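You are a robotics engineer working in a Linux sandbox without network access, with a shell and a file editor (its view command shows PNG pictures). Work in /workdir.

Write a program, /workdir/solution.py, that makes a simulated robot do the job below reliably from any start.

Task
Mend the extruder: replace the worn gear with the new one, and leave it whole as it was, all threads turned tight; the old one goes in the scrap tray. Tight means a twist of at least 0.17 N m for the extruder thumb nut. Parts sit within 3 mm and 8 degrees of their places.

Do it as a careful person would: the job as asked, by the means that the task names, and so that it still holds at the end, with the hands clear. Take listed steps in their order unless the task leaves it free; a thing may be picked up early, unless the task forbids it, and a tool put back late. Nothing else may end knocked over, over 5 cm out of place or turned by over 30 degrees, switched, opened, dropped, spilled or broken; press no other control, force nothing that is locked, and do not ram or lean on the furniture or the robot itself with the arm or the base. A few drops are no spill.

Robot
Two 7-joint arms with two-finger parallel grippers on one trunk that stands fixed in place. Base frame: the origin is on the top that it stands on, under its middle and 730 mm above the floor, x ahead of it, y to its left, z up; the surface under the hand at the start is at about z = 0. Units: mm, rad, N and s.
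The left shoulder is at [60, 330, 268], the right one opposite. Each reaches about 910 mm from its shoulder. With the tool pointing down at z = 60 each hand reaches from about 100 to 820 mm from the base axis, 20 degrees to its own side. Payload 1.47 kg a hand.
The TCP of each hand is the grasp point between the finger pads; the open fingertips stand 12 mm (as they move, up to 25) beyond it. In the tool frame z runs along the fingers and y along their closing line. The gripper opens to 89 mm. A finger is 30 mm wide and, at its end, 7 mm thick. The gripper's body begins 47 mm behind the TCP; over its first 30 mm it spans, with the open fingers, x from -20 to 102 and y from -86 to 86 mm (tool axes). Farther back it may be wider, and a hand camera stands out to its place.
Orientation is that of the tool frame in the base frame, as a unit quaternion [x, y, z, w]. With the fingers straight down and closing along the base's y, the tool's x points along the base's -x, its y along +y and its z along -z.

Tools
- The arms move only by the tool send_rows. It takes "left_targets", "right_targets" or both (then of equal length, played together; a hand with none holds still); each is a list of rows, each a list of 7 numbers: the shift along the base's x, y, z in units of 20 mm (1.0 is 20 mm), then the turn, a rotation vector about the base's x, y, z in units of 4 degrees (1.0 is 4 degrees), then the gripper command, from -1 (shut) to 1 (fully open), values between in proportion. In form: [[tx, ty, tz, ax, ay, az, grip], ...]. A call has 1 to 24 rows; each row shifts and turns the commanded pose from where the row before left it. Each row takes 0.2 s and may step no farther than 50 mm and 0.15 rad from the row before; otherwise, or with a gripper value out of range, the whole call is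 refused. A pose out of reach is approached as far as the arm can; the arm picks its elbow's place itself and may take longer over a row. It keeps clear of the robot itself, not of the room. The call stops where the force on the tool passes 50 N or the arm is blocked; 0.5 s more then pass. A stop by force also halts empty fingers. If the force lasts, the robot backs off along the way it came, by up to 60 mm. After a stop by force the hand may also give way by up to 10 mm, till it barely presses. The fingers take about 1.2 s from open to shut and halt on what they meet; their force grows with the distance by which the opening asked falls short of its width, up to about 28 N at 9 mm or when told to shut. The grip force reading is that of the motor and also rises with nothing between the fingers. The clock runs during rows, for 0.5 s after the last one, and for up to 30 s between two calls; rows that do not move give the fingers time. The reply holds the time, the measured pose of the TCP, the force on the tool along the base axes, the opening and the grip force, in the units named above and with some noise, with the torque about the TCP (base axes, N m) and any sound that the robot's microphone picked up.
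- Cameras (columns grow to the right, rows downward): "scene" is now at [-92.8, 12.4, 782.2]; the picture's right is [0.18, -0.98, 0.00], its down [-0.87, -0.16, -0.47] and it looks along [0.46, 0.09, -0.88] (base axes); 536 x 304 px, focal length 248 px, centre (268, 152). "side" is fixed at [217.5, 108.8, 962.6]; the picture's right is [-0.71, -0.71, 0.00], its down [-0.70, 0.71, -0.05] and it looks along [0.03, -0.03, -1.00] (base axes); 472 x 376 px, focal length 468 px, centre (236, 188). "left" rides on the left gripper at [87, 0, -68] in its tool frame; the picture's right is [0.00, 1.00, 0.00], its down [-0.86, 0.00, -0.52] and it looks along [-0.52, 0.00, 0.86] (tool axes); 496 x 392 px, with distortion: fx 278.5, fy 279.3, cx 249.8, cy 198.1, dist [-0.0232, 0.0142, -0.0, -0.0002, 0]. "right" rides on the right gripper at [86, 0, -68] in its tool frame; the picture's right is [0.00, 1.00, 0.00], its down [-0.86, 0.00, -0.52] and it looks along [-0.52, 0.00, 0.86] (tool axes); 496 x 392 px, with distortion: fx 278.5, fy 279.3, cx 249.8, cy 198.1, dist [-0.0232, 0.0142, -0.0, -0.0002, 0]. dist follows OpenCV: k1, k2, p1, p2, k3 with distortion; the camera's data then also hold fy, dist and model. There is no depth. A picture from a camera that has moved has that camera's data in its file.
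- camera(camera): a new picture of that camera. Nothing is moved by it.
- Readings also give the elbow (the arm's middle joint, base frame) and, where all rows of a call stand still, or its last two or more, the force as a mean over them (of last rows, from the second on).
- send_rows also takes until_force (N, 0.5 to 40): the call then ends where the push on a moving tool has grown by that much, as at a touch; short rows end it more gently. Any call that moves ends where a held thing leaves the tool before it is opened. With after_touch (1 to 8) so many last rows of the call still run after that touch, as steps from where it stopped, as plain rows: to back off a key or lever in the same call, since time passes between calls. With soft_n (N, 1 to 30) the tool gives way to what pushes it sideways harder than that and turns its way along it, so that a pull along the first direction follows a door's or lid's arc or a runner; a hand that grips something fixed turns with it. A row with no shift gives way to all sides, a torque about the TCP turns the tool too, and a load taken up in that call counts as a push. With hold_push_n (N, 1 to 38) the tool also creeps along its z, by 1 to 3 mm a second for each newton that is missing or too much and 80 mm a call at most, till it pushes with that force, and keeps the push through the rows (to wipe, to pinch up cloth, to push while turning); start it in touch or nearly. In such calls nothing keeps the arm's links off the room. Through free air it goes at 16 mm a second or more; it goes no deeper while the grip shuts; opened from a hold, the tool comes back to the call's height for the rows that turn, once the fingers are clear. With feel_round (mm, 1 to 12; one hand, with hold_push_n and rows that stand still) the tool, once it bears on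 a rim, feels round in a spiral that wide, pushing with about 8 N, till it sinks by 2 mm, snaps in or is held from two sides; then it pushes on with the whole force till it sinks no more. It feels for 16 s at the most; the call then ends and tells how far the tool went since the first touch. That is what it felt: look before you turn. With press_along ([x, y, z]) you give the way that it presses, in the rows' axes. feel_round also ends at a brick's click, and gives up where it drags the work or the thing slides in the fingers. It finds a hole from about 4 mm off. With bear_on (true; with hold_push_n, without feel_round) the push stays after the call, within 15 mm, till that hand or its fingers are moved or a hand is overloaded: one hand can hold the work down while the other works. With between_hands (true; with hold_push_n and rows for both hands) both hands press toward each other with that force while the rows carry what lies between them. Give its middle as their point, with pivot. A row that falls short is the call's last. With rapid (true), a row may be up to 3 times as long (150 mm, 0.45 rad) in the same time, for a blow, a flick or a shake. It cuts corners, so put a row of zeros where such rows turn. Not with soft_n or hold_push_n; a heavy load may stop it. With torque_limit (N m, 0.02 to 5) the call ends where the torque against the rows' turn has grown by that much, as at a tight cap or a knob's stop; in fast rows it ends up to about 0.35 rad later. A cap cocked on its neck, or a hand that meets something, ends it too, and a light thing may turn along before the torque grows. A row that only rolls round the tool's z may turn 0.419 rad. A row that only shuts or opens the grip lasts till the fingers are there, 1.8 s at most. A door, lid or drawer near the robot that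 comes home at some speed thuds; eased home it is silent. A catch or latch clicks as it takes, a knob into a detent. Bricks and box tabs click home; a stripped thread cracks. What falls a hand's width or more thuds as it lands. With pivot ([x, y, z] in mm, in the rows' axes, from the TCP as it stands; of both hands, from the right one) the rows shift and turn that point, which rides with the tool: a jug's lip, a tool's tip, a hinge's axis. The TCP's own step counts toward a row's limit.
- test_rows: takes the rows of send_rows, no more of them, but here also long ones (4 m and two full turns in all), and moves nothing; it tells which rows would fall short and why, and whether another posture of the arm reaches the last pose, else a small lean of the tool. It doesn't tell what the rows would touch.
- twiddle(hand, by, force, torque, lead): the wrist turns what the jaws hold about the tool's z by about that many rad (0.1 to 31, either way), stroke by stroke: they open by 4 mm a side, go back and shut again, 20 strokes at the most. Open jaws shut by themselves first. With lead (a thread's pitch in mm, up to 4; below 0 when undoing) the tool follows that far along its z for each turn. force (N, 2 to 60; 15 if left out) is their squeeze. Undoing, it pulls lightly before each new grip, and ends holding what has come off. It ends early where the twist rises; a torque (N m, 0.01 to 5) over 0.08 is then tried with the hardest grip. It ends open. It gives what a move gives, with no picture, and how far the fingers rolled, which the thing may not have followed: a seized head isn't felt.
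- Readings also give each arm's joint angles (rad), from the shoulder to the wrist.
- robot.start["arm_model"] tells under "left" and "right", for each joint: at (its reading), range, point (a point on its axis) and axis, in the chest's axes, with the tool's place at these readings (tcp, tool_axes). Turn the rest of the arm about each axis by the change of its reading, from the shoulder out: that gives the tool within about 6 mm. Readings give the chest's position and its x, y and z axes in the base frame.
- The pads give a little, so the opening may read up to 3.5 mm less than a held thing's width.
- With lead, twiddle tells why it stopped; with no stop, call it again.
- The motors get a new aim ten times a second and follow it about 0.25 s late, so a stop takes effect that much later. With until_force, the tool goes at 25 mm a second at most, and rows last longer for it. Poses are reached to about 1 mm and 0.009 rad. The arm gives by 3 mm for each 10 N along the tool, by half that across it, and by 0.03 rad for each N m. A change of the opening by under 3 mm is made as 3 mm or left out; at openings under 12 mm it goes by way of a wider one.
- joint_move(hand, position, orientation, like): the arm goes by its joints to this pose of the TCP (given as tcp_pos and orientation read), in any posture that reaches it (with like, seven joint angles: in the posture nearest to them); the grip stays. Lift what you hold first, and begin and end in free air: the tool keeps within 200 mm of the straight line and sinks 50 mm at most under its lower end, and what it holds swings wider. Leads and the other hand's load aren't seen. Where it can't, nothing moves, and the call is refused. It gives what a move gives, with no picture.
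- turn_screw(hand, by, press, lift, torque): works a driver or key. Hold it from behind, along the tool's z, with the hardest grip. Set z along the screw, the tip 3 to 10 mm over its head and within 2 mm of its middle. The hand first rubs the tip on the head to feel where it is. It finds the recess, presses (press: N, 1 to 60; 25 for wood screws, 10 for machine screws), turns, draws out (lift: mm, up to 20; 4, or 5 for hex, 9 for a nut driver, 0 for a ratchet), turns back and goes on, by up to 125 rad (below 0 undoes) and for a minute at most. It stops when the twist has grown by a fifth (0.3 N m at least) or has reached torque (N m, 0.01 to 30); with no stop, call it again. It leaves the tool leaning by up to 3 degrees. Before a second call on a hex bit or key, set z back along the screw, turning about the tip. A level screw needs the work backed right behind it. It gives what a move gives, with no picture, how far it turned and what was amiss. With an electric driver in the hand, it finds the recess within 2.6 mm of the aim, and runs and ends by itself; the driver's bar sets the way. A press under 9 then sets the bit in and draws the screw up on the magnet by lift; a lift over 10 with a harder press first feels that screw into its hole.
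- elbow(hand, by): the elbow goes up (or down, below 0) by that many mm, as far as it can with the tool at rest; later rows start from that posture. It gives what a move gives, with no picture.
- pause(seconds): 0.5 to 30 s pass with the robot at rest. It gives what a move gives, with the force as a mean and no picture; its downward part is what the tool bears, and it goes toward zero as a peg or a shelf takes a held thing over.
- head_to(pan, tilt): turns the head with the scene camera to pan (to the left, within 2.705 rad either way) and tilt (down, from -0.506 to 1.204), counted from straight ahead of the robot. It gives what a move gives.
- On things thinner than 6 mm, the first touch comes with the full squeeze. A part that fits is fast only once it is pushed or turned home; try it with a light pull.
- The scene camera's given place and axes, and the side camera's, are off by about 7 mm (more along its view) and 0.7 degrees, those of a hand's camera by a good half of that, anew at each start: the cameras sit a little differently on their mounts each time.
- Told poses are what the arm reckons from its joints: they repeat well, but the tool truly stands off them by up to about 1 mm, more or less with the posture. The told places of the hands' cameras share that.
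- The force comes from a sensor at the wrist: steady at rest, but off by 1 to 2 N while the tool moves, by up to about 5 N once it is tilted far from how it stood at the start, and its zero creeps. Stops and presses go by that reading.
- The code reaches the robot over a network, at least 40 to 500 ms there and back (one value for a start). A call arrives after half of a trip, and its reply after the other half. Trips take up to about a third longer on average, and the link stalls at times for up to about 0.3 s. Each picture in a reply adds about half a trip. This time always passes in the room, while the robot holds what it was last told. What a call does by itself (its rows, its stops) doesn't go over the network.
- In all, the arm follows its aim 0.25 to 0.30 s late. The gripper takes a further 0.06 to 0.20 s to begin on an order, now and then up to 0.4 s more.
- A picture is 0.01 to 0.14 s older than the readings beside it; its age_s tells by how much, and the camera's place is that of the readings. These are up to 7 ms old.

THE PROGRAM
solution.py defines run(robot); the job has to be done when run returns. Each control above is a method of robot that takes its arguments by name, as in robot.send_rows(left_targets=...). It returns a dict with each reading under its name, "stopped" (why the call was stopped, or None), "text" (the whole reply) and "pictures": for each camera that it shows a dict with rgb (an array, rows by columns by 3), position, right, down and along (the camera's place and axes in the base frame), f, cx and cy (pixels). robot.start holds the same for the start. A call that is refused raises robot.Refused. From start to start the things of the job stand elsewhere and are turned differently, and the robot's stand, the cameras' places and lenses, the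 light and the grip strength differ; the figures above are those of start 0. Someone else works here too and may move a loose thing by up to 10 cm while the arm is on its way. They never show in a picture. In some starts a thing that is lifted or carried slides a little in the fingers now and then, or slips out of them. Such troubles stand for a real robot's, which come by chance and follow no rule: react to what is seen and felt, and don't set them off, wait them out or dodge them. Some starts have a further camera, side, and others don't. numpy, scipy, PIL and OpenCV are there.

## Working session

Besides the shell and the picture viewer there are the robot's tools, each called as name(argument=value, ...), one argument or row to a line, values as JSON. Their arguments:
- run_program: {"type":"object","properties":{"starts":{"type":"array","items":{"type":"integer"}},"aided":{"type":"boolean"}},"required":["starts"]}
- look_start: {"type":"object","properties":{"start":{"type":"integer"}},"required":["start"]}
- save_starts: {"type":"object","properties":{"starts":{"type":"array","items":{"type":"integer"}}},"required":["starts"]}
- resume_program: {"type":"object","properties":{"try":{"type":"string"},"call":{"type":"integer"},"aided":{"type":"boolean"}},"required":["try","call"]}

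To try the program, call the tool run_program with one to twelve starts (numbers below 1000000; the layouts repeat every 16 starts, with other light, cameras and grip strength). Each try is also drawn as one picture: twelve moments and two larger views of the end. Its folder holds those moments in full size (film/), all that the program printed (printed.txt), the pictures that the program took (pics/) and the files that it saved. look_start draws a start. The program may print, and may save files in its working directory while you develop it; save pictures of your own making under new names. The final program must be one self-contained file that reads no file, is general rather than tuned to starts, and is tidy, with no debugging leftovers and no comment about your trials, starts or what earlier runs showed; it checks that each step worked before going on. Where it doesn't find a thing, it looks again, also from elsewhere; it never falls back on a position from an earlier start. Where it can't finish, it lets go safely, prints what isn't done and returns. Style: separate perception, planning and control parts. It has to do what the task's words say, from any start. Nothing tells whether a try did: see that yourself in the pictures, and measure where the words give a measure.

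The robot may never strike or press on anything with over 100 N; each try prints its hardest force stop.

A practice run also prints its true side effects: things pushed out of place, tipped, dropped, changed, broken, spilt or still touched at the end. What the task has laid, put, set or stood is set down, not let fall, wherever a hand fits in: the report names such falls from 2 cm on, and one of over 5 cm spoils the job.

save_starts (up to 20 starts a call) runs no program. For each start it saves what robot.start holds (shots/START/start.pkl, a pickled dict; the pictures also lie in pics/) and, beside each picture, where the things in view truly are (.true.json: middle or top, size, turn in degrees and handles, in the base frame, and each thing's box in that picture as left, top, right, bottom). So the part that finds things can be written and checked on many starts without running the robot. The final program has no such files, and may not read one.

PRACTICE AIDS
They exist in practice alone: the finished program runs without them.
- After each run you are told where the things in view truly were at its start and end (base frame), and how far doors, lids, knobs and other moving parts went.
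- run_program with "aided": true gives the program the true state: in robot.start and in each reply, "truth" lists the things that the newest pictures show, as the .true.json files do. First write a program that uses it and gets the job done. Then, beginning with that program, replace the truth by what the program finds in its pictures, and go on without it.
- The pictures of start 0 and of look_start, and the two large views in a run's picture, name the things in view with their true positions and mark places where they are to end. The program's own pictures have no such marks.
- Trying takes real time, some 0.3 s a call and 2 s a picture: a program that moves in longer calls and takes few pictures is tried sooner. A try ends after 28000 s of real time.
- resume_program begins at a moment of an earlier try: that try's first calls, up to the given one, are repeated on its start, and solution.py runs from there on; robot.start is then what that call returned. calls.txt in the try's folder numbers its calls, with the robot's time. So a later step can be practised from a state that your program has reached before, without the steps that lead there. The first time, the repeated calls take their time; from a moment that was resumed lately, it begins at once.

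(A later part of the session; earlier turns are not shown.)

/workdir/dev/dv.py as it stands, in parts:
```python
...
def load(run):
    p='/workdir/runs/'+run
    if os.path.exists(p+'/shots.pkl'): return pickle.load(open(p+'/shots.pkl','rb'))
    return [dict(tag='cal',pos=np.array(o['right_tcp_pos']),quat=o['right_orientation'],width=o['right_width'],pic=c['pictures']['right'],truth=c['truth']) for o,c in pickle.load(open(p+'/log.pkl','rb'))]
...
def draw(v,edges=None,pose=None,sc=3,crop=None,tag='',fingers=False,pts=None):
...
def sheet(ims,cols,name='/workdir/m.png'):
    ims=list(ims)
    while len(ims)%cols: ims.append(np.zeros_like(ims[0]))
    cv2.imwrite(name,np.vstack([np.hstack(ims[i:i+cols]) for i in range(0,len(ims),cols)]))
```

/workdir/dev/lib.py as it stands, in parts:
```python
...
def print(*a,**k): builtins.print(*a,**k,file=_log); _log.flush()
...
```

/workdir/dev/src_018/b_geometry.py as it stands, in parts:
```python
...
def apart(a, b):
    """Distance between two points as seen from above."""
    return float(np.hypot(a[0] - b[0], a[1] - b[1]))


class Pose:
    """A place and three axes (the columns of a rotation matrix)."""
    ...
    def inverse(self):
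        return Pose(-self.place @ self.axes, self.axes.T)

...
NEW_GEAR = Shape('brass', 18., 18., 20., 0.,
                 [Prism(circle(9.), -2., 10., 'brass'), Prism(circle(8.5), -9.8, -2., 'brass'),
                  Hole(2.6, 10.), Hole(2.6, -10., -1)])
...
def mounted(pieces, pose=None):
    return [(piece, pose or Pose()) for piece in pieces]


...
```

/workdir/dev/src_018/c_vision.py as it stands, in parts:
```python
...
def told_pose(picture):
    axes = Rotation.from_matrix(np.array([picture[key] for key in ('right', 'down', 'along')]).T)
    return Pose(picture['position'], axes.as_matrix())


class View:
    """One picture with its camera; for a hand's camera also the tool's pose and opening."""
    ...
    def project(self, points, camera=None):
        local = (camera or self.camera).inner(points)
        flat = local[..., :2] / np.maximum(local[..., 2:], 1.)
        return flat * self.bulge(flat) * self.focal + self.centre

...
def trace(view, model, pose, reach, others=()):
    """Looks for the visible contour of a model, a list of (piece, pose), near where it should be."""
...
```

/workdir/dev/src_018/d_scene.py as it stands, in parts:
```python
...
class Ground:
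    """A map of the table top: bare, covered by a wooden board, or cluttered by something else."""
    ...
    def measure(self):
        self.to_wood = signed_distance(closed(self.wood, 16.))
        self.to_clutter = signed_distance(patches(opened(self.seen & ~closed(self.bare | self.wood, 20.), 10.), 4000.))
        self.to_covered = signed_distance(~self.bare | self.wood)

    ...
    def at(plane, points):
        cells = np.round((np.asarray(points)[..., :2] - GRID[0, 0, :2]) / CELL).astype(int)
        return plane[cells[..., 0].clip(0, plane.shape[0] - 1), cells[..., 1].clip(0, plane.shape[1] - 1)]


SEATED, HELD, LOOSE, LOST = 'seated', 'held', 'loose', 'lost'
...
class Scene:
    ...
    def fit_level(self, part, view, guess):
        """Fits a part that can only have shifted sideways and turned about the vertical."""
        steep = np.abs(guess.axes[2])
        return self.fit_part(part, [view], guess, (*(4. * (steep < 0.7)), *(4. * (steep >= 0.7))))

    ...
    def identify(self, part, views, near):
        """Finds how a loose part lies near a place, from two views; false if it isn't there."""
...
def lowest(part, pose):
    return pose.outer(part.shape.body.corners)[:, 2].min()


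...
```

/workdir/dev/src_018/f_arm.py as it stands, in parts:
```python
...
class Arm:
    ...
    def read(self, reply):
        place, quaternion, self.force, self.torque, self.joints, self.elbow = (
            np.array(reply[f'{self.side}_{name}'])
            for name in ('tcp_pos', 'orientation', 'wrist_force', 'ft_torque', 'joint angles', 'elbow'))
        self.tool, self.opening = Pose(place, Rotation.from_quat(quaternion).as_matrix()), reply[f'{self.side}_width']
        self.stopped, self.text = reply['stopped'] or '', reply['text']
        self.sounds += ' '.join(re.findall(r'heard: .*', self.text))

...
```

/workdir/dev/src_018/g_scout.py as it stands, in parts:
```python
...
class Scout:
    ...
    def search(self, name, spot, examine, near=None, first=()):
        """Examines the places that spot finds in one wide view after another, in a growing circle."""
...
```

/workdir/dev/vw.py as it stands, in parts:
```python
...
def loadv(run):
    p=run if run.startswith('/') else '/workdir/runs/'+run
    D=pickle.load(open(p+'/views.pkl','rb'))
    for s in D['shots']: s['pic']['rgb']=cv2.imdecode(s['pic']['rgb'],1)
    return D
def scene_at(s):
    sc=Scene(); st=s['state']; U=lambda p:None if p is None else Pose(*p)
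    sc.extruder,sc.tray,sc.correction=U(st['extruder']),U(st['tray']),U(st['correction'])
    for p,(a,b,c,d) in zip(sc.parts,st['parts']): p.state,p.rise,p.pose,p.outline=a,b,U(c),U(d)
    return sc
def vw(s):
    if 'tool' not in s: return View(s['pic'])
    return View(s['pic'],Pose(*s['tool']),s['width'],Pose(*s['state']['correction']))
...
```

```bash
cd /workdir; cat runs/018_start53/printed.txt; ls runs/018_start53 runs/018_start53/pics | head -20; for r in runs/01[67]_start{37,39,34}; do echo == $r; [ -f $r/log.txt ] && grep -E "loose new|identify new|Setback|grasp new|set_down new" $r/log.txt | cut -c1-190 | head -24; done
```

```text
Done: find the extruder, the tray and the new gear.
Setback: the new gear was not where it had been.
Setback: the new gear was not where it had been.
Setback: the new gear was not where it had been.
Setback: the new gear was not where it had been.
Setback: the new gear was not where it had been.
Done: have the new gear standing ready.
Done: take off the spinner.
Done: take off the thumb nut 1.
Done: take off the thumb nut 2.
Done: take off the cover.
Done: put the worn gear in the scrap tray.
Done: fit the new gear.
Done: fit the cover.
The thumb nut 1 is tight at 0.26 N m.
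Done: fit the thumb nut 1.
The thumb nut 2 is tight at 0.25 N m.
Done: fit the thumb nut 2.
Done: fit the spinner.
Done: see that the worn gear is still in the tray.
The extruder is mended.
runs/018_start53:
calls.txt
film
film.png
pics
printed.txt
solution.py

runs/018_start53/pics:
000_left.json
000_left.png
000_right.json
000_right.png
000_scene.json
000_scene.png
000_side.json
000_side.png
007_right.json
007_right.png
011_right.json
== runs/016_start37
  37   30.3 identify new gear [ 362. -320. 12.] True [ 359.4 -302.2 13.6] y0.0 t90.0 TRUE [228. 11. 8.] y-166 t90
  37   30.3 * grasp new gear loose rise 0.00 TRUE [228. 11. 8.] y-166 t90
  41   34.5 loose new gear False 0.21/68 [ 359.4 -302.2 13.6] y0.0 t90.0 TRUE [228. 11. 8.] y-166 t90
  41   34.5 ## Setback: the new gear was not where it had been.
  50   39.6 identify new gear [ 362. -308. 12.] False [ 359.4 -302.2 13.6] y0.0 t90.0 TRUE [228. 11. 8.] y-166 t90
  62   50.0 identify new gear [224. 22. 12.] True [227.7 9.9 9. ] y90.0 t90.0 TRUE [228. 11. 8.] y-166 t90
  62   50.0 * grasp new gear loose rise 0.00 TRUE [228. 11. 8.] y-166 t90
  66   54.3 loose new gear True 0.84/92 [227.7 10.1 9. ] y90.0 t90.0 TRUE [228. 11. 8.] y-166 t90
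  68   56.1 loose new gear True 0.91/90 [227.5 10.4 9. ] y90.0 t90.0 TRUE [228. 11. 8.] y-166 t90
  77   70.9 * set_down new gear held rise 0.00 TRUE [399. 111. 33.] y-159 t22
  81   76.4 loose new gear False 0.42/77 [400.5 110.7 10. ] y89.8 t0.0 TRUE [401. 105. 10.] y-157 t0
  94   90.9 identify new gear [400. 104. 12.] True [400. 104.8 10. ] y0.0 t0.0 TRUE [401. 105. 10.] y-157 t0
 307  395.4 * grasp new gear loose rise 0.00 TRUE [401. 105. 10.] y-157 t0
 311  399.2 loose new gear True 1.00/82 [400. 105.4 10. ] y0.0 t0.0 TRUE [401. 105. 10.] y-157 t0
 313  401.0 loose new gear True 1.00/86 [399.9 105.3 10. ] y0.0 t0.0 TRUE [401. 105. 10.] y-157 t0
== runs/017_start37
  47   41.0 identify new gear [ 390. -292. 12.] False None TRUE [228. 11. 8.] y-166 t90
  49   41.0 identify new gear [ 390. -292. 12.] False None TRUE [228. 11. 8.] y-166 t90
  49   41.0 identify new gear [ 390. -292. 12.] False None TRUE [228. 11. 8.] y-166 t90
  55   48.3 identify new gear [224. 22. 12.] True [227.7 9.7 9. ] y90.0 t90.0 TRUE [228. 11. 8.] y-166 t90
  55   48.3 * grasp new gear loose rise 0.00 TRUE [228. 11. 8.] y-166 t90
  59   52.6 loose new gear True 0.79/92 [227.7 10. 9. ] y90.0 t90.0 TRUE [228. 11. 8.] y-166 t90
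  61   54.4 loose new gear True 0.90/90 [227.5 10.4 9. ] y90.0 t90.0 TRUE [228. 11. 8.] y-166 t90
  74   71.4 * set_down new gear held rise 0.00 TRUE [400. 111. 34.] y-159 t22
  78   76.9 loose new gear False 0.38/77 [400.7 110.4 10. ] y90.0 t0.0 TRUE [401. 105. 10.] y-157 t0
  94   92.2 identify new gear [400. 106. 12.] True [400.6 105.4 10. ] y0.0 t0.0 TRUE [401. 105. 10.] y-157 t0
 311  400.3 * grasp new gear loose rise 0.00 TRUE [401. 105. 10.] y-157 t0
 315  403.6 loose new gear True 1.00/82 [400.6 105.9 10. ] y0.0 t0.0 TRUE [401. 105. 10.] y-157 t0
 317  405.4 loose new gear True 1.00/86 [400.7 105.6 10. ] y0.0 t0.0 TRUE [401. 105. 10.] y-157 t0
 359  460.1 ## Setback: the cover slid in the fingers.
== runs/016_start39
  38   31.8 identify new gear [ 392. -330. 12.] False None TRUE [253. 4. 8.] y-175 t90
  44   38.0 identify new gear [250. 6. 12.] True [253. 3.8 9. ] y90.0 t90.0 TRUE [253. 4. 8.] y-175 t90
  44   38.0 * grasp new gear loose rise 0.00 TRUE [253. 4. 8.] y-175 t90
  48   42.3 loose new gear True 0.73/92 [252.6 3.9 9. ] y90.0 t90.0 TRUE [253. 4. 8.] y-175 t90
  50   44.1 loose new gear True 0.96/90 [252.8 4.2 9. ] y90.0 t90.0 TRUE [253. 4. 8.] y-175 t90
  59   59.0 * set_down new gear held rise 0.00 TRUE [430. 131. 34.] y171 t22
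  63   63.8 loose new gear False 0.17/69 [430. 129.8 10. ] y59.9 t0.0 TRUE [426. 125. 10.] y172 t0
  76   78.0 identify new gear [426. 124. 12.] True [425.9 124.6 10. ] y0.0 t0.0 TRUE [426. 125. 10.] y172 t0
 285  380.4 * grasp new gear loose rise 0.00 TRUE [426. 125. 10.] y172 t0
 289  384.3 loose new gear True 1.00/81 [425.6 125.2 10. ] y0.0 t0.0 TRUE [426. 125. 10.] y172 t0
 291  386.2 loose new gear True 0.97/86 [425.6 125.2 10. ] y0.0 t0.0 TRUE [426. 125. 10.] y172 t0
 336  437.6 ## Setback: the thumb nut 1 was not where it had been.
 382  484.3 ## Setback: the thumb nut 1 was not where it had been.
 430  529.8 ## Setback: the thumb nut 1 is nowhere to be seen.
 474  574.5 ## Setback: the thumb nut 1 is nowhere to be seen.
 516  615.7 ## Setback: the thumb nut 1 is nowhere to be seen.
 521  628.4 ## Setback: the right hand was stopped on its way (stopped in row 19 (right hand): the arm was blocked (forearm on something outside); the commanded pose is now the measured one)
 569  672.7 ## Setback: the thumb nut 1 is nowhere to be seen.
 620  724.2 ## Setback: the thumb nut 1 is nowhere to be seen.
 673  777.7 ## Setback: the thumb nut 1 is nowhere to be seen.
 723  824.7 ## Setback: the thumb nut 1 is nowhere to be seen.
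== runs/017_start39
  39   33.8 identify new gear [250. 4. 12.] True [252.9 4. 9. ] y90.0 t90.0 TRUE [253. 4. 8.] y-175 t90
  39   33.8 * grasp new gear loose rise 0.00 TRUE [253. 4. 8.] y-175 t90
  43   38.2 loose new gear True 0.77/92 [252.7 3.7 9. ] y90.0 t90.0 TRUE [253. 4. 8.] y-175 t90
  45   40.0 loose new gear True 0.91/90 [252.9 4.4 9. ] y90.0 t90.0 TRUE [253. 4. 8.] y-175 t90
  59   60.3 * set_down new gear held rise 0.00 TRUE [401. 109. 34.] y-159 t22
  63   65.8 loose new gear False 0.33/70 [400.2 109.9 10. ] y89.7 t0.0 TRUE [400. 105. 10.] y-157 t0
  79   83.3 identify new gear [400. 104. 12.] True [399.6 104.7 10. ] y0.0 t0.0 TRUE [400. 105. 10.] y-157 t0
 304  407.9 * grasp new gear loose rise 0.00 TRUE [400. 105. 10.] y-157 t0
 308  411.5 loose new gear True 1.00/81 [400.2 105.4 10. ] y0.0 t0.0 TRUE [400. 105. 10.] y-157 t0
 310  413.3 loose new gear False 0.00/86 [400.2 105.4 10. ] y0.0 t0.0 TRUE [383. 170. 10.] y-159 t0
 310  413.3 ## Setback: the new gear was not where it had been.
 321  424.4 identify new gear [380. 180. 12.] True [379.9 180.5 10. ] y0.0 t0.0 TRUE [380. 180. 10.] y-159 t0
 321  424.4 * grasp new gear loose rise 0.00 TRUE [380. 180. 10.] y-159 t0
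 325  427.7 loose new gear True 1.00/82 [380.2 180.1 10. ] y0.0 t0.0 TRUE [380. 180. 10.] y-159 t0
 327  429.5 loose new gear True 0.98/86 [380.3 180.4 10. ] y0.0 t0.0 TRUE [380. 180. 10.] y-159 t0
 368  476.8 ## Setback: the cover slid in the fingers.
== runs/016_start34
  38   38.4 identify new gear [340. 2. 12.] True [342.4 2.2 9. ] y90.0 t90.0 TRUE [342. 3. 8.] y-2 t90
  38   38.4 * grasp new gear loose rise 0.00 TRUE [342. 3. 8.] y-2 t90
  42   43.2 loose new gear True 0.76/92 [342.4 2. 9. ] y90.0 t90.0 TRUE [342. 3. 8.] y-2 t90
  44   45.4 loose new gear True 0.84/89 [342.6 3. 9. ] y90.0 t90.0 TRUE [342. 3. 8.] y-2 t90
  53   61.0 * set_down new gear held rise 0.00 TRUE [399. 111. 32.] y-21 t22
  57   66.7 loose new gear False 0.01/76 [400.3 110.4 10. ] y89.8 t0.0 TRUE [400. 102. 10.] y-22 t0
  70   82.8 identify new gear [400. 102. 12.] True [399.9 102. 10. ] y0.0 t0.0 TRUE [400. 102. 10.] y-22 t0
 285  415.0 * grasp new gear loose rise 0.00 TRUE [400. 102. 10.] y-22 t0
 289  419.6 loose new gear True 1.00/82 [399.6 103.4 10. ] y0.0 t0.0 TRUE [400. 102. 10.] y-22 t0
 291  421.7 loose new gear True 0.99/86 [399.6 102.8 10. ] y0.0 t0.0 TRUE [400. 102. 10.] y-22 t0
== runs/017_start34
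  38   38.1 identify new gear [340. 2. 12.] True [342.8 2.2 9. ] y90.0 t90.0 TRUE [342. 3. 8.] y-2 t90
  38   38.1 * grasp new gear loose rise 0.00 TRUE [342. 3. 8.] y-2 t90
  42   42.9 loose new gear True 0.74/92 [343. 2.3 9. ] y90.0 t90.0 TRUE [342. 3. 8.] y-2 t90
  44   44.9 loose new gear True 0.83/89 [342.9 3.1 9. ] y90.0 t90.0 TRUE [342. 3. 8.] y-2 t90
  58   65.2 * set_down new gear held rise 0.00 TRUE [400. 110. 33.] y-21 t22
  62   70.9 loose new gear True 0.90/72 [399. 108. 10.] y89.9 t0.0 TRUE [400. 107. 10.] y-23 t0
 283  407.6 * grasp new gear loose rise 0.00 TRUE [400. 107. 10.] y-23 t0
 287  411.9 loose new gear True 1.00/82 [399.5 108.3 10. ] y89.9 t0.0 TRUE [400. 107. 10.] y-23 t0
 289  413.9 loose new gear True 0.98/86 [399.2 108.4 10. ] y89.9 t0.0 TRUE [400. 107. 10.] y-23 t0
```

```bash
cd /workdir; cat dev/vw.py; cat dev/t_slid.py | head -50; ls dev
```

```text
# usage: vw.py cols scale crop|- run:idx ...   (draws stored looks with the believed scene)
exec(open('/workdir/dev/dv.py').read())
def loadv(run):
    p=run if run.startswith('/') else '/workdir/runs/'+run
    D=pickle.load(open(p+'/views.pkl','rb'))
    for s in D['shots']: s['pic']['rgb']=cv2.imdecode(s['pic']['rgb'],1)
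    return D
def scene_at(s):
    sc=Scene(); st=s['state']; U=lambda p:None if p is None else Pose(*p)
    sc.extruder,sc.tray,sc.correction=U(st['extruder']),U(st['tray']),U(st['correction'])
    for p,(a,b,c,d) in zip(sc.parts,st['parts']): p.state,p.rise,p.pose,p.outline=a,b,U(c),U(d)
    return sc
def vw(s):
    if 'tool' not in s: return View(s['pic'])
    return View(s['pic'],Pose(*s['tool']),s['width'],Pose(*s['state']['correction']))
if __name__=='__main__':
    cols,sc=int(sys.argv[1]),float(sys.argv[2]); crop=None if sys.argv[3]=='-' else eval(sys.argv[3]); ims=[]; C={}
    for a in sys.argv[4:]:
        r,idx=a.rsplit(':',1); D=C.setdefault(r,None) or loadv(r); C[r]=D
        for i in idx.split(','):
            im=draw(vw(D['shots'][int(i)]),sc=sc,crop=crop,tag='%s:%s'%(r[-7:],i)); ims.append(im if not ims else cv2.resize(im,ims[0].shape[1::-1]))
    sheet(ims,cols)
import re,glob,numpy as np,sys
np.set_printoptions(suppress=True,precision=1)
rows=[]
for f in sorted(glob.glob('/workdir/runs/01[026789]*/log.txt')+glob.glob('/workdir/runs/02*/log.txt')):
    L=[' '.join(l.split()) for l in open(f)]; base=None; lev=False
    for i,l in enumerate(L):
        if ' level ' in l: lev=True
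        m=re.search(r' outline (.*?) ([\d.]+)/\d+ (None|\[(.*?)\]).*change (None|\[.*?\] y\S+ t(\S+))',l)
        if not m: continue
        p=None if m.group(3)=='None' else np.array(m.group(4).split(),float)
        if lev: base,lev=p,False; continue
        if p is None: rows.append((9,f.split('/')[3],l.split()[0],m.group(1),'None',m.group(2))); continue
        d=p-base; s=np.array([-86,0,-68.])+[p[0],0,p[2]]; s/=np.linalg.norm(s); al=d@s; ac=np.linalg.norm(d-al*s)
        rows.append((np.linalg.norm(d)+(float(m.group(6))>3),f.split('/')[3],l.split()[0],m.group(1),d,'along %.1f across %.1f tilt %s'%(al,ac,m.group(6))))
print(len(rows))
for r in sorted(rows,key=lambda r:-r[0])[:34]: print(*r[1:])
cal.pkl
cal.py
col.py
dv.py
e1.py
e2.py
e3.py
lg.sh
lib.py
lib2.py
mm.py
mock.py
mont.py
probe.py
sm.py
solution_018.py
src_018
t1.py
t2.py
t3.py
t4.py
t5.py
t6.py
t7.py
t8.py
t_39.py
t_cal.py
t_cal2.py
t_cal3.py
t_ext.py
t_hue.py
t_ik.py
t_mount.py
t_nut.py
t_out.py
t_park.py
t_slid.py
t_tray.py
t_wall.py
vw.py
wrap.py
x_hold.py
x_posture.py
```

```bash
cd /workdir; ls runs/018_start53/pics | grep png | head -50 | tr '\n' ' '; cat runs/018_start53/pics/007_right.json; cat dev/dv.py; grep -E "look|loose new" runs/017_start39/log.txt | head -20 | cut -c1-120;  grep -E "look|loose new" runs/017_start34/log.txt | head -20 | cut -c1-120
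```

```text
000_left.png 000_right.png 000_scene.png 000_side.png 007_right.png 011_right.png 014_right.png 018_right.png 021_right.png 024_right.png 028_right.png 031_right.png 035_right.png 036_right.png 041_right.png 044_right.png 049_right.png 053_right.png 057_right.png 059_right.png 063_right.png 068_right.png 072_right.png 074_right.png 080_right.png 085_right.png 089_right.png 090_scene.png 093_right.png 097_right.png 100_right.png 103_right.png 108_right.png 113_right.png 116_right.png 119_right.png 123_right.png 126_right.png 127_scene.png 130_right.png 133_right.png 135_right.png 140_right.png 144_right.png 148_right.png 151_right.png 154_right.png 158_right.png 161_right.png 163_right.png {"position": [137.5, 146.5, 388.3], "right": [0.0019, 1.0, 0.0001], "down": [0.8565, -0.0017, 0.516], "along": [0.516, -0.0009, -0.8565], "f": 278.5, "cx": 249.8, "cy": 198.1, "fy": 279.3, "dist": [-0.0232, 0.0142, -0.0, -0.0002, 0], "model": "radial", "age_s": 0.044}import pickle,glob,sys,os,time
src=''.join(open(f).read()+'\n\n' for f in sorted(glob.glob('/workdir/src/[a-z]_*.py')))
exec(compile(src,'solution','exec'))
np.set_printoptions(suppress=True,precision=2,linewidth=200)
def load(run):
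    p='/workdir/runs/'+run
    if os.path.exists(p+'/shots.pkl'): return pickle.load(open(p+'/shots.pkl','rb'))
    return [dict(tag='cal',pos=np.array(o['right_tcp_pos']),quat=o['right_orientation'],width=o['right_width'],pic=c['pictures']['right'],truth=c['truth']) for o,c in pickle.load(open(p+'/log.pkl','rb'))]
def view(s,corr=None):
    if s.get('pos') is None: return View(s['pic'])
    return View(s['pic'],Pose(s['pos'],Rotation.from_quat(s['quat']).as_matrix()),s['width'],corr)
def truth(s,name):
    return [t for t in s['truth'] if name in t['name']]
def draw(v,edges=None,pose=None,sc=3,crop=None,tag='',fingers=False,pts=None):
    im=np.uint8(v.image.clip(0,255))[...,::-1]; im=cv2.resize(im,None,fx=sc,fy=sc,interpolation=cv2.INTER_CUBIC)
    P=lambda q:tuple(int(round(x)) for x in (np.array(q)+0.5)*sc-0.5)
    if edges is not None:
        px=v.project(pose.outer(edges.points)); m=edges.misses(pose)
        for q,f,d in zip(px,edges.found,m):
            cv2.circle(im,P(q),1,(0,255,0) if abs(d)<1.2 else (255,0,255),-1)
            if d==d and abs(d)>=1.2: cv2.line(im,P(q),P(f),(0,255,255),1)
    if pts is not None:
        for q in v.project(pts): cv2.circle(im,P(q),1,(0,255,255),-1)
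    if fingers:
        for pc in finger_pieces(v.opening):
            for z in (pc.bottom,pc.top):
                q=v.project(v.tool.outer(np.c_[pc.outline,np.full(len(pc.outline),z)])); cv2.polylines(im,[np.array([P(a) for a in q.clip(-999,999)])],True,(0,255,255),1)
    im=cv2.rotate(im,cv2.ROTATE_180)
    if crop: x0,y0,x1,y1=[int(c*sc) for c in crop]; im=im[y0:y1,x0:x1].copy()
    cv2.putText(im,tag,(4,im.shape[0]-6),0,0.5,(0,0,255),1); return im
def sheet(ims,cols,name='/workdir/m.png'):
    ims=list(ims)
    while len(ims)%cols: ims.append(np.zeros_like(ims[0]))
    cv2.imwrite(name,np.vstack([np.hstack(ims[i:i+cols]) for i in range(0,len(ims),cols)]))
   7    8.8 look 0
  10   10.4 look 1
  13   13.8 look 2
  16   15.6 look 3
  19   17.7 look 4
  22   20.2 look 5
  25   21.9 look 6
  28   24.5 look 7
  31   27.7 look 8
  32   27.7 look 9
  36   31.3 look 10
  39   33.8 look 11
  43   38.2 look 12
  43   38.2 loose new gear True 0.77/92 [252.7 3.7 9. ] y90.0 t90.0 TRUE [253. 4. 8.] y-175 t90
  45   40.0 look 13
  45   40.0 loose new gear True 0.91/90 [252.9 4.4 9. ] y90.0 t90.0 TRUE [253. 4. 8.] y-175 t90
  50   46.0 look 14
  63   65.8 look 15
  63   65.8 loose new gear False 0.33/70 [400.2 109.9 10. ] y89.7 t0.0 TRUE [400. 105. 10.] y-157 t0
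  73   78.8 look 16
   6    8.7 look 0
   9   10.7 look 1
  12   14.5 look 2
  15   16.8 look 3
  18   19.3 look 4
  21   22.3 look 5
  24   24.4 look 6
  27   27.3 look 7
  30   31.0 look 8
  31   31.0 look 9
  35   35.2 look 10
  38   38.1 look 11
  42   42.9 look 12
  42   42.9 loose new gear True 0.74/92 [343. 2.3 9. ] y90.0 t90.0 TRUE [342. 3. 8.] y-2 t90
  44   44.9 look 13
  44   44.9 loose new gear True 0.83/89 [342.9 3.1 9. ] y90.0 t90.0 TRUE [342. 3. 8.] y-2 t90
  49   51.6 look 14
  62   70.9 look 15
  62   70.9 loose new gear True 0.90/72 [399. 108. 10.] y89.9 t0.0 TRUE [400. 107. 10.] y-23 t0
  72   81.8 look 16
```

```bash
cd /workdir; cat > dev/t_lie.py <<'E'
exec(open('/workdir/dev/vw.py').read().split("if __name__")[0])
import json
def from_pics(run,n):
    p='/workdir/runs/%s/pics/%03d_right'%(run,n); j=json.load(open(p+'.json')); j['rgb']=cv2.imread(p+'.png')[...,::-1].copy()
    cam=told_pose(j); mount=Pose((86.,0,-68.),np.array([[0,1,0],[-0.8565,0,-0.516],[-0.516,0,0.8565]]).T)
    return View(j,cam@mount.inverse(),30.)
def crop_at(v,pose,model,half=26,sc=6,tag=''):
    e=trace(v,model,pose,2.); c=v.project(pose.place); H,W=v.image.shape[:2]; cx,cy=W-1-c[0],H-1-c[1]
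    cx=np.clip(cx,half,W-half-1);cy=np.clip(cy,half,H-half-1)
    return cv2.resize(draw(v,e,pose,sc,(cx-half,cy-half,cx+half,cy+half),tag),(300,300))
if __name__=='__main__':
    ims=[]
    for run,idx in (('017_start39',(10,11,12,13)),('017_start34',(10,11,12,13))):
        D=loadv(run); s=D['shots'][idx[2]]; sc=scene_at(s)
        for i in idx:
            v=vw(D['shots'][i]); f=sc.fit_level(sc.new,v,sc.new.pose); ims.append(crop_at(v,f.pose,mounted(NEW_GEAR.pieces),tag='%s %d %.2f'%(run[-2:],i,f.support)))
    sheet(ims,4)
E
python3 dev/t_lie.py; python3 - <<'E'
import cv2,glob,numpy as np,json
fs=sorted(glob.glob('/workdir/runs/018_start53/pics/*_right.png'))[10:34]
ims=[]
for f in fs:
    im=cv2.rotate(cv2.imread(f),cv2.ROTATE_180); im=cv2.resize(im,(248,196),interpolation=cv2.INTER_AREA); j=json.load(open(f[:-3]+'json'))
    cv2.putText(im,f.split('/')[-1][:3]+' %d %d %d'%tuple(j['position']),(3,14),0,0.45,(0,0,255),1); ims.append(im)
cv2.imwrite('/workdir/m1.png',np.vstack([np.hstack(ims[i:i+6]) for i in range(0,24,6)]))
E
```

```text
(no output)
```

View /workdir/m.png

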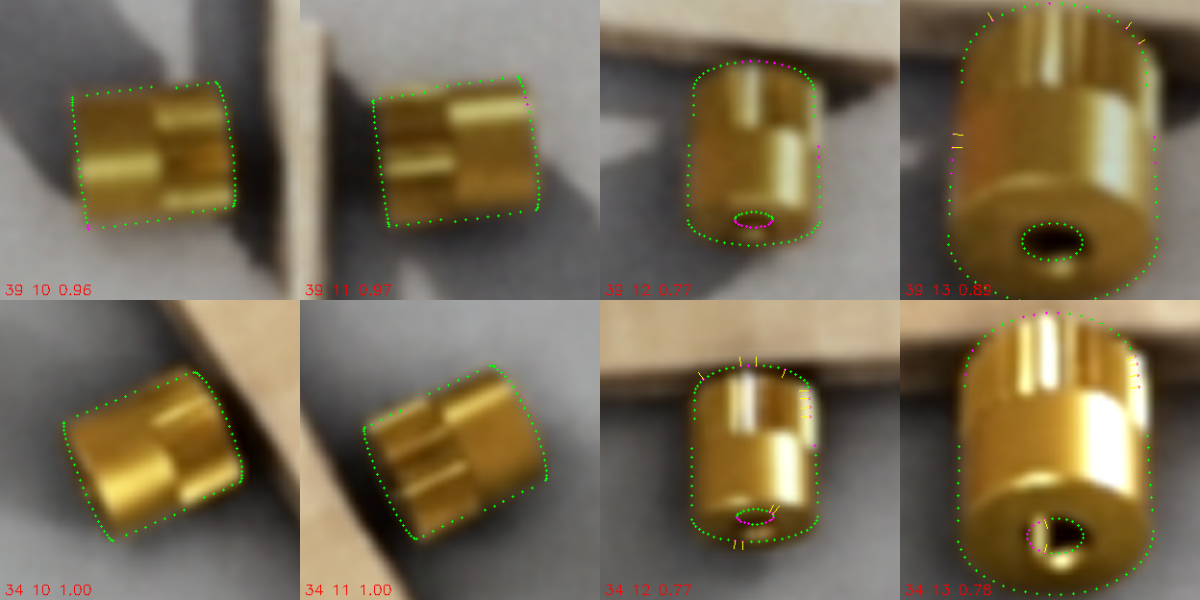

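View /workdir/m1.png

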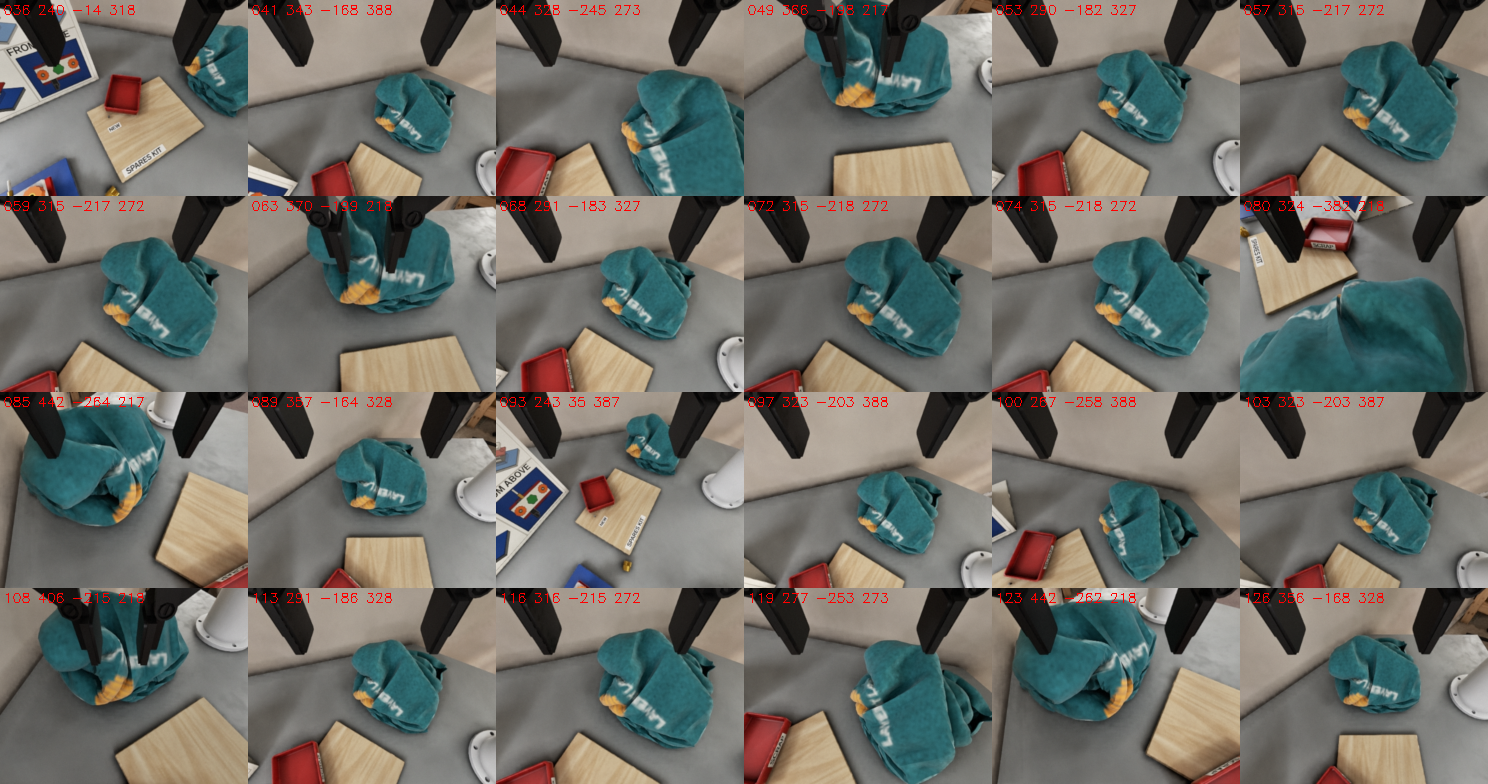

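```bash
cd /workdir; cat > dev/t_ident.py <<'E'
exec(open('/workdir/dev/t_lie.py').read().split("if __name__")[0])
import re
from multiprocessing import Pool
def one(run):
    out=[]
    try: D=loadv(run)
    except Exception as e: return out
    L=[' '.join(l.split()) for l in open('/workdir/runs/%s/log.txt'%run)]; looks=[]; k=0
    for l in L:
        m=re.match(r'\d+ \S+ look (\d+)',l)
        if m: looks.append(int(m.group(1))); k=0
        m=re.match(r'\d+ \S+ identify (.*?) \[(.*?)\] (True|False) (.*)',l)
        if not m: continue
        k+=1
        if k>1: continue
        name,near=m.group(1),np.array(m.group(2).split(),float); s=D['shots'][looks[-1]]
        if 'state' not in s or s['state']['extruder'] is None: continue
        try: sc=scene_at(s)
        except Exception: continue
        part=[p for p in sc.parts if p.name==name][0]; part.state=LOST
        res=[]; old=sc.fit_part
        def rec(*a,**kw):
            r=old(*a,**kw); res.append(r); return r
        sc.fit_part=rec
        v0=vw(D['shots'][looks[-2]]); v1=vw(s)
        ok=sc.identify(part,[v0,v1],near)
        if not res: continue
        best=max(res,key=lambda f:f.merit)
        T=[t for t in s['truth'] or [] if name.replace(' 1','').replace(' 2','') in t['name']]
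        d=min([np.linalg.norm(np.array(t['centre'])-best.pose.place) for t in T],default=999)
        out.append('%s %-12s look %3d ok %d sup %.2f n %3d low %5.1f tilt %3.0f err %.0f'%(run,name,looks[-1],ok,best.support,best.count,lowest(part,best.pose),best.pose.tilt,d))
    return out
runs=[p.split('/')[-2] for p in sorted(glob.glob('/workdir/runs/01[2-7]*/views.pkl'))]
with Pool(4) as P: R=sum(P.map(one,runs),[])
for r in sorted(R,key=lambda r:float(r.split('sup ')[1][:4])): print(r)
E
nproc; time python3 dev/t_ident.py > /tmp/ident.txt; wc -l /tmp/ident.txt; head -42 /tmp/ident.txt
```

```text
2
0 /tmp/ident.txtTraceback (most recent call last):
  File "/workdir/dev/t_ident.py", line 1, in <module>
    exec(open('/workdir/dev/t_lie.py').read().split("if __name__")[0])
    ~~~~^^^^^^^^^^^^^^^^^^^^^^^^^^^^^^^^^^^^^^^^^^^^^^^^^^^^^^^^^^^^^^
  File "<string>", line 1
    exec(open('/workdir/dev/vw.py').read().split("
                                                 ^
SyntaxError: unterminated string literal (detected at line 1)

real	0m0.051s
user	0m0.049s
sys	0m0.000s
```

```bash
cd /workdir; sed -i '1s/.*/exec(open("\/workdir\/dev\/t_lie.py").read().rsplit("\\nif __name__",1)[0])/' dev/t_ident.py; sed -i 's/Pool(4)/Pool(2)/' dev/t_ident.py; time python3 dev/t_ident.py > /tmp/ident.txt; wc -l /tmp/ident.txt; head -42 /tmp/ident.txt
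```

```text
53 /tmp/ident.txt
016_start43 new gear     look  11 ok 0 sup 0.42 n 136 low  32.5 tilt  90 err 199
016_start44 new gear     look  11 ok 0 sup 0.45 n 137 low  30.6 tilt  90 err 335
017_start37 new gear     look  14 ok 0 sup 0.46 n 138 low  31.2 tilt  90 err 334
016_start37 new gear     look  15 ok 0 sup 0.56 n 138 low   3.5 tilt  90 err 339
016_start37 new gear     look  11 ok 0 sup 0.59 n 138 low   4.2 tilt  90 err 338
017_start37 new gear     look  15 ok 0 sup 0.59 n 136 low   4.7 tilt  90 err 338
017_start39 new gear     look  11 ok 0 sup 0.63 n 140 low  -0.5 tilt  90 err 1
017_start39 new gear     look  18 ok 1 sup 0.64 n 164 low   0.4 tilt   0 err 1
017_start42 new gear     look  11 ok 1 sup 0.65 n 161 low   5.5 tilt   0 err 4
017_start46 cover        look  47 ok 1 sup 0.66 n 368 low   0.0 tilt   0 err 2
016_start43 new gear     look  13 ok 1 sup 0.71 n 161 low  -0.7 tilt   0 err 2
012_start29 new gear     look  11 ok 1 sup 0.72 n 162 low  -1.0 tilt   4 err 1
017_start42 new gear     look  41 ok 1 sup 0.72 n 163 low   6.2 tilt   0 err 3
016_start45 new gear     look  11 ok 1 sup 0.78 n 164 low  -2.2 tilt   0 err 3
012_start23 new gear     look  11 ok 1 sup 0.79 n 140 low   0.7 tilt  97 err 3
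016_start41 new gear     look  11 ok 1 sup 0.82 n 164 low   8.0 tilt   0 err 3
017_start46 new gear     look  11 ok 1 sup 0.83 n 162 low   1.8 tilt   0 err 2
017_start40 new gear     look  11 ok 1 sup 0.85 n 164 low  11.2 tilt   0 err 3
012_start20 new gear     look  11 ok 1 sup 0.86 n 161 low   2.0 tilt   0 err 2
012_start30 new gear     look  11 ok 1 sup 0.86 n 160 low   2.5 tilt   0 err 3
016_start37 new gear     look  19 ok 1 sup 0.86 n 138 low  -1.1 tilt  90 err 1
017_start39 new gear     look  47 ok 1 sup 0.86 n 164 low   0.7 tilt   0 err 2
016_start43 thumb nut 2  look  60 ok 1 sup 0.87 n 216 low   0.4 tilt   0 err 2
016_start44 new gear     look  13 ok 1 sup 0.87 n 164 low   0.6 tilt   0 err 1
012_start23 new gear     look  47 ok 1 sup 0.88 n 163 low   2.7 tilt   0 err 3
012_start23 new gear     look  52 ok 1 sup 0.88 n 162 low   3.1 tilt   0 err 3
016_start34 new gear     look  11 ok 1 sup 0.88 n 139 low  -3.0 tilt  90 err 3
016_start45 thumb nut 2  look  58 ok 1 sup 0.88 n 216 low  -1.7 tilt   0 err 3
012_start19 new gear     look  11 ok 1 sup 0.90 n 164 low  10.1 tilt   0 err 2
012_start23 new gear     look  40 ok 1 sup 0.90 n 138 low   2.4 tilt  90 err 4
012_start26 new gear     look  11 ok 1 sup 0.90 n 162 low  11.2 tilt   0 err 3
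017_start37 new gear     look  17 ok 1 sup 0.90 n 142 low  -2.4 tilt  90 err 1
016_start35 new gear     look  11 ok 1 sup 0.91 n 161 low   7.7 tilt   0 err 2
012_start19 thumb nut 2  look  58 ok 1 sup 0.93 n 216 low   2.1 tilt   0 err 2
012_start25 new gear     look  11 ok 1 sup 0.94 n 163 low   8.1 tilt   0 err 2
012_start26 new gear     look  40 ok 1 sup 0.94 n 161 low  11.5 tilt   0 err 3
016_start37 new gear     look  26 ok 1 sup 0.95 n 163 low  -1.8 tilt   0 err 2
017_start34 new gear     look  11 ok 1 sup 0.95 n 140 low  -4.6 tilt  90 err 4
012_start24 new gear     look  11 ok 1 sup 0.96 n 162 low   6.1 tilt   0 err 3
017_start37 new gear     look  24 ok 1 sup 0.97 n 162 low  -2.0 tilt   0 err 2
016_start32 new gear     look  11 ok 1 sup 0.98 n 164 low   5.0 tilt   0 err 5
016_start34 new gear     look  18 ok 1 sup 0.98 n 164 low  -3.7 tilt   0 err 4
real	0m28.127s
user	0m48.047s
sys	0m1.579s
```

```bash
cd /workdir; cat > dev/t_clut.py <<'E'
exec(open('/workdir/dev/dv.py').read())
import re
for p in sorted(glob.glob('/workdir/runs/01[2-7]*/views.pkl')):
    run=p.split('/')[-2]; D=pickle.load(open(p,'rb')); g=Ground(); n=g.seen.size
    g.seen,g.bare,g.wood=[np.unpackbits(m)[:n].reshape(g.seen.shape)>0 for m in D['ground']]; g.measure()
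    out=[]
    for l in open('/workdir/runs/%s/log.txt'%run):
        m=re.search(r'identify (.*?) \[(.*?)\] (True|False) .*TRUE \[(.*?)\]',l)
        if m:
            a,b=np.array(m.group(2).split(),float),np.array(m.group(4).split(),float)
            s='%s%s c%.0f w%.0f b%.0f'%('' if apart(a,b)<25 else 'FALSE ',a[:2].astype(int),g.at(g.to_clutter,a),g.at(g.to_wood,a),g.at(g.to_covered,a))
            if s not in out: out.append(s)
    print(run,' | '.join(out[:5]))
E
python3 dev/t_clut.py
```

```text
012_start17 [400 -58] c72 w3 b-10
012_start19 [ 392 -150] c136 w-13 b-22 | [408 226] c61 w84 b61
012_start20 [372  -2] c108 w10 b-10
012_start21 [234  10] c242 w19 b-10
012_start23 [258   6] c219 w14 b-8 | [158  22] c260 w96 b74 | [190 -14] c267 w57 b36 | [192 -16] c266 w54 b33
012_start24 [308 -32] c170 w-26 b-26
012_start25 [308 -40] c166 w-18 b-36
012_start26 [388 -58] c88 w-11 b-20 | [386 -56] c90 w-13 b-22
012_start27 [ 432 -110] c67 w28 b-14
012_start29 [338   4] c134 w15 b-10
012_start30 [204 -38] c249 w30 b-12 | [386  66] c121 w72 b72
012_start31 
016_start32 [336 -52] c140 w-44 b-44
016_start34 [340   2] c136 w16 b-11 | [400 102] c78 w114 b67
016_start35 [ 398 -150] c140 w-6 b-27
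016_start37 FALSE [ 362 -320] c-20 w86 b-20 | FALSE [ 362 -308] c-10 w74 b-10 | [224  22] c252 w38 b-2 | [400 104] c77 w114 b66
016_start38 [242 -24] c213 w75 b-15 | [246 -24] c209 w71 b-16
016_start41 [314 -40] c158 w-16 b-32
016_start43 FALSE [ 352 -312] c-20 w76 b-20 | [ 418 -108] c76 w16 b-14 | [356 162] c142 w59 b50
016_start44 FALSE [ 388 -328] c-20 w96 b-20 | [204   0] c272 w33 b-11
016_start45 [336   4] c138 w14 b-10 | [394 256] c80 w26 b17
016_start46 
016_start47 [404 -74] c120 w6 b-11
017_start33 [404 -56] c72 w8 b-6 | [440  -2] c35 w41 b34
017_start34 [340   2] c136 w14 b-12
017_start36 [372   0] c110 w11 b-7 | [392  56] c88 w66 b51
017_start37 FALSE [ 390 -292] c21 w58 b21 | [224  22] c252 w38 b-3 | [400 106] c76 w118 b66
017_start39 [250   4] c177 w17 b-10 | [400 104] c80 w116 b42 | [380 180] c98 w100 b22
017_start40 [314 -32] c164 w-22 b-24
017_start42 [392 -58] c83 w-6 b-16 | [386 -62] c88 w-12 b-22
017_start46 [198 -38] c243 w34 b-9 | [400 108] c97 w119 b97
```

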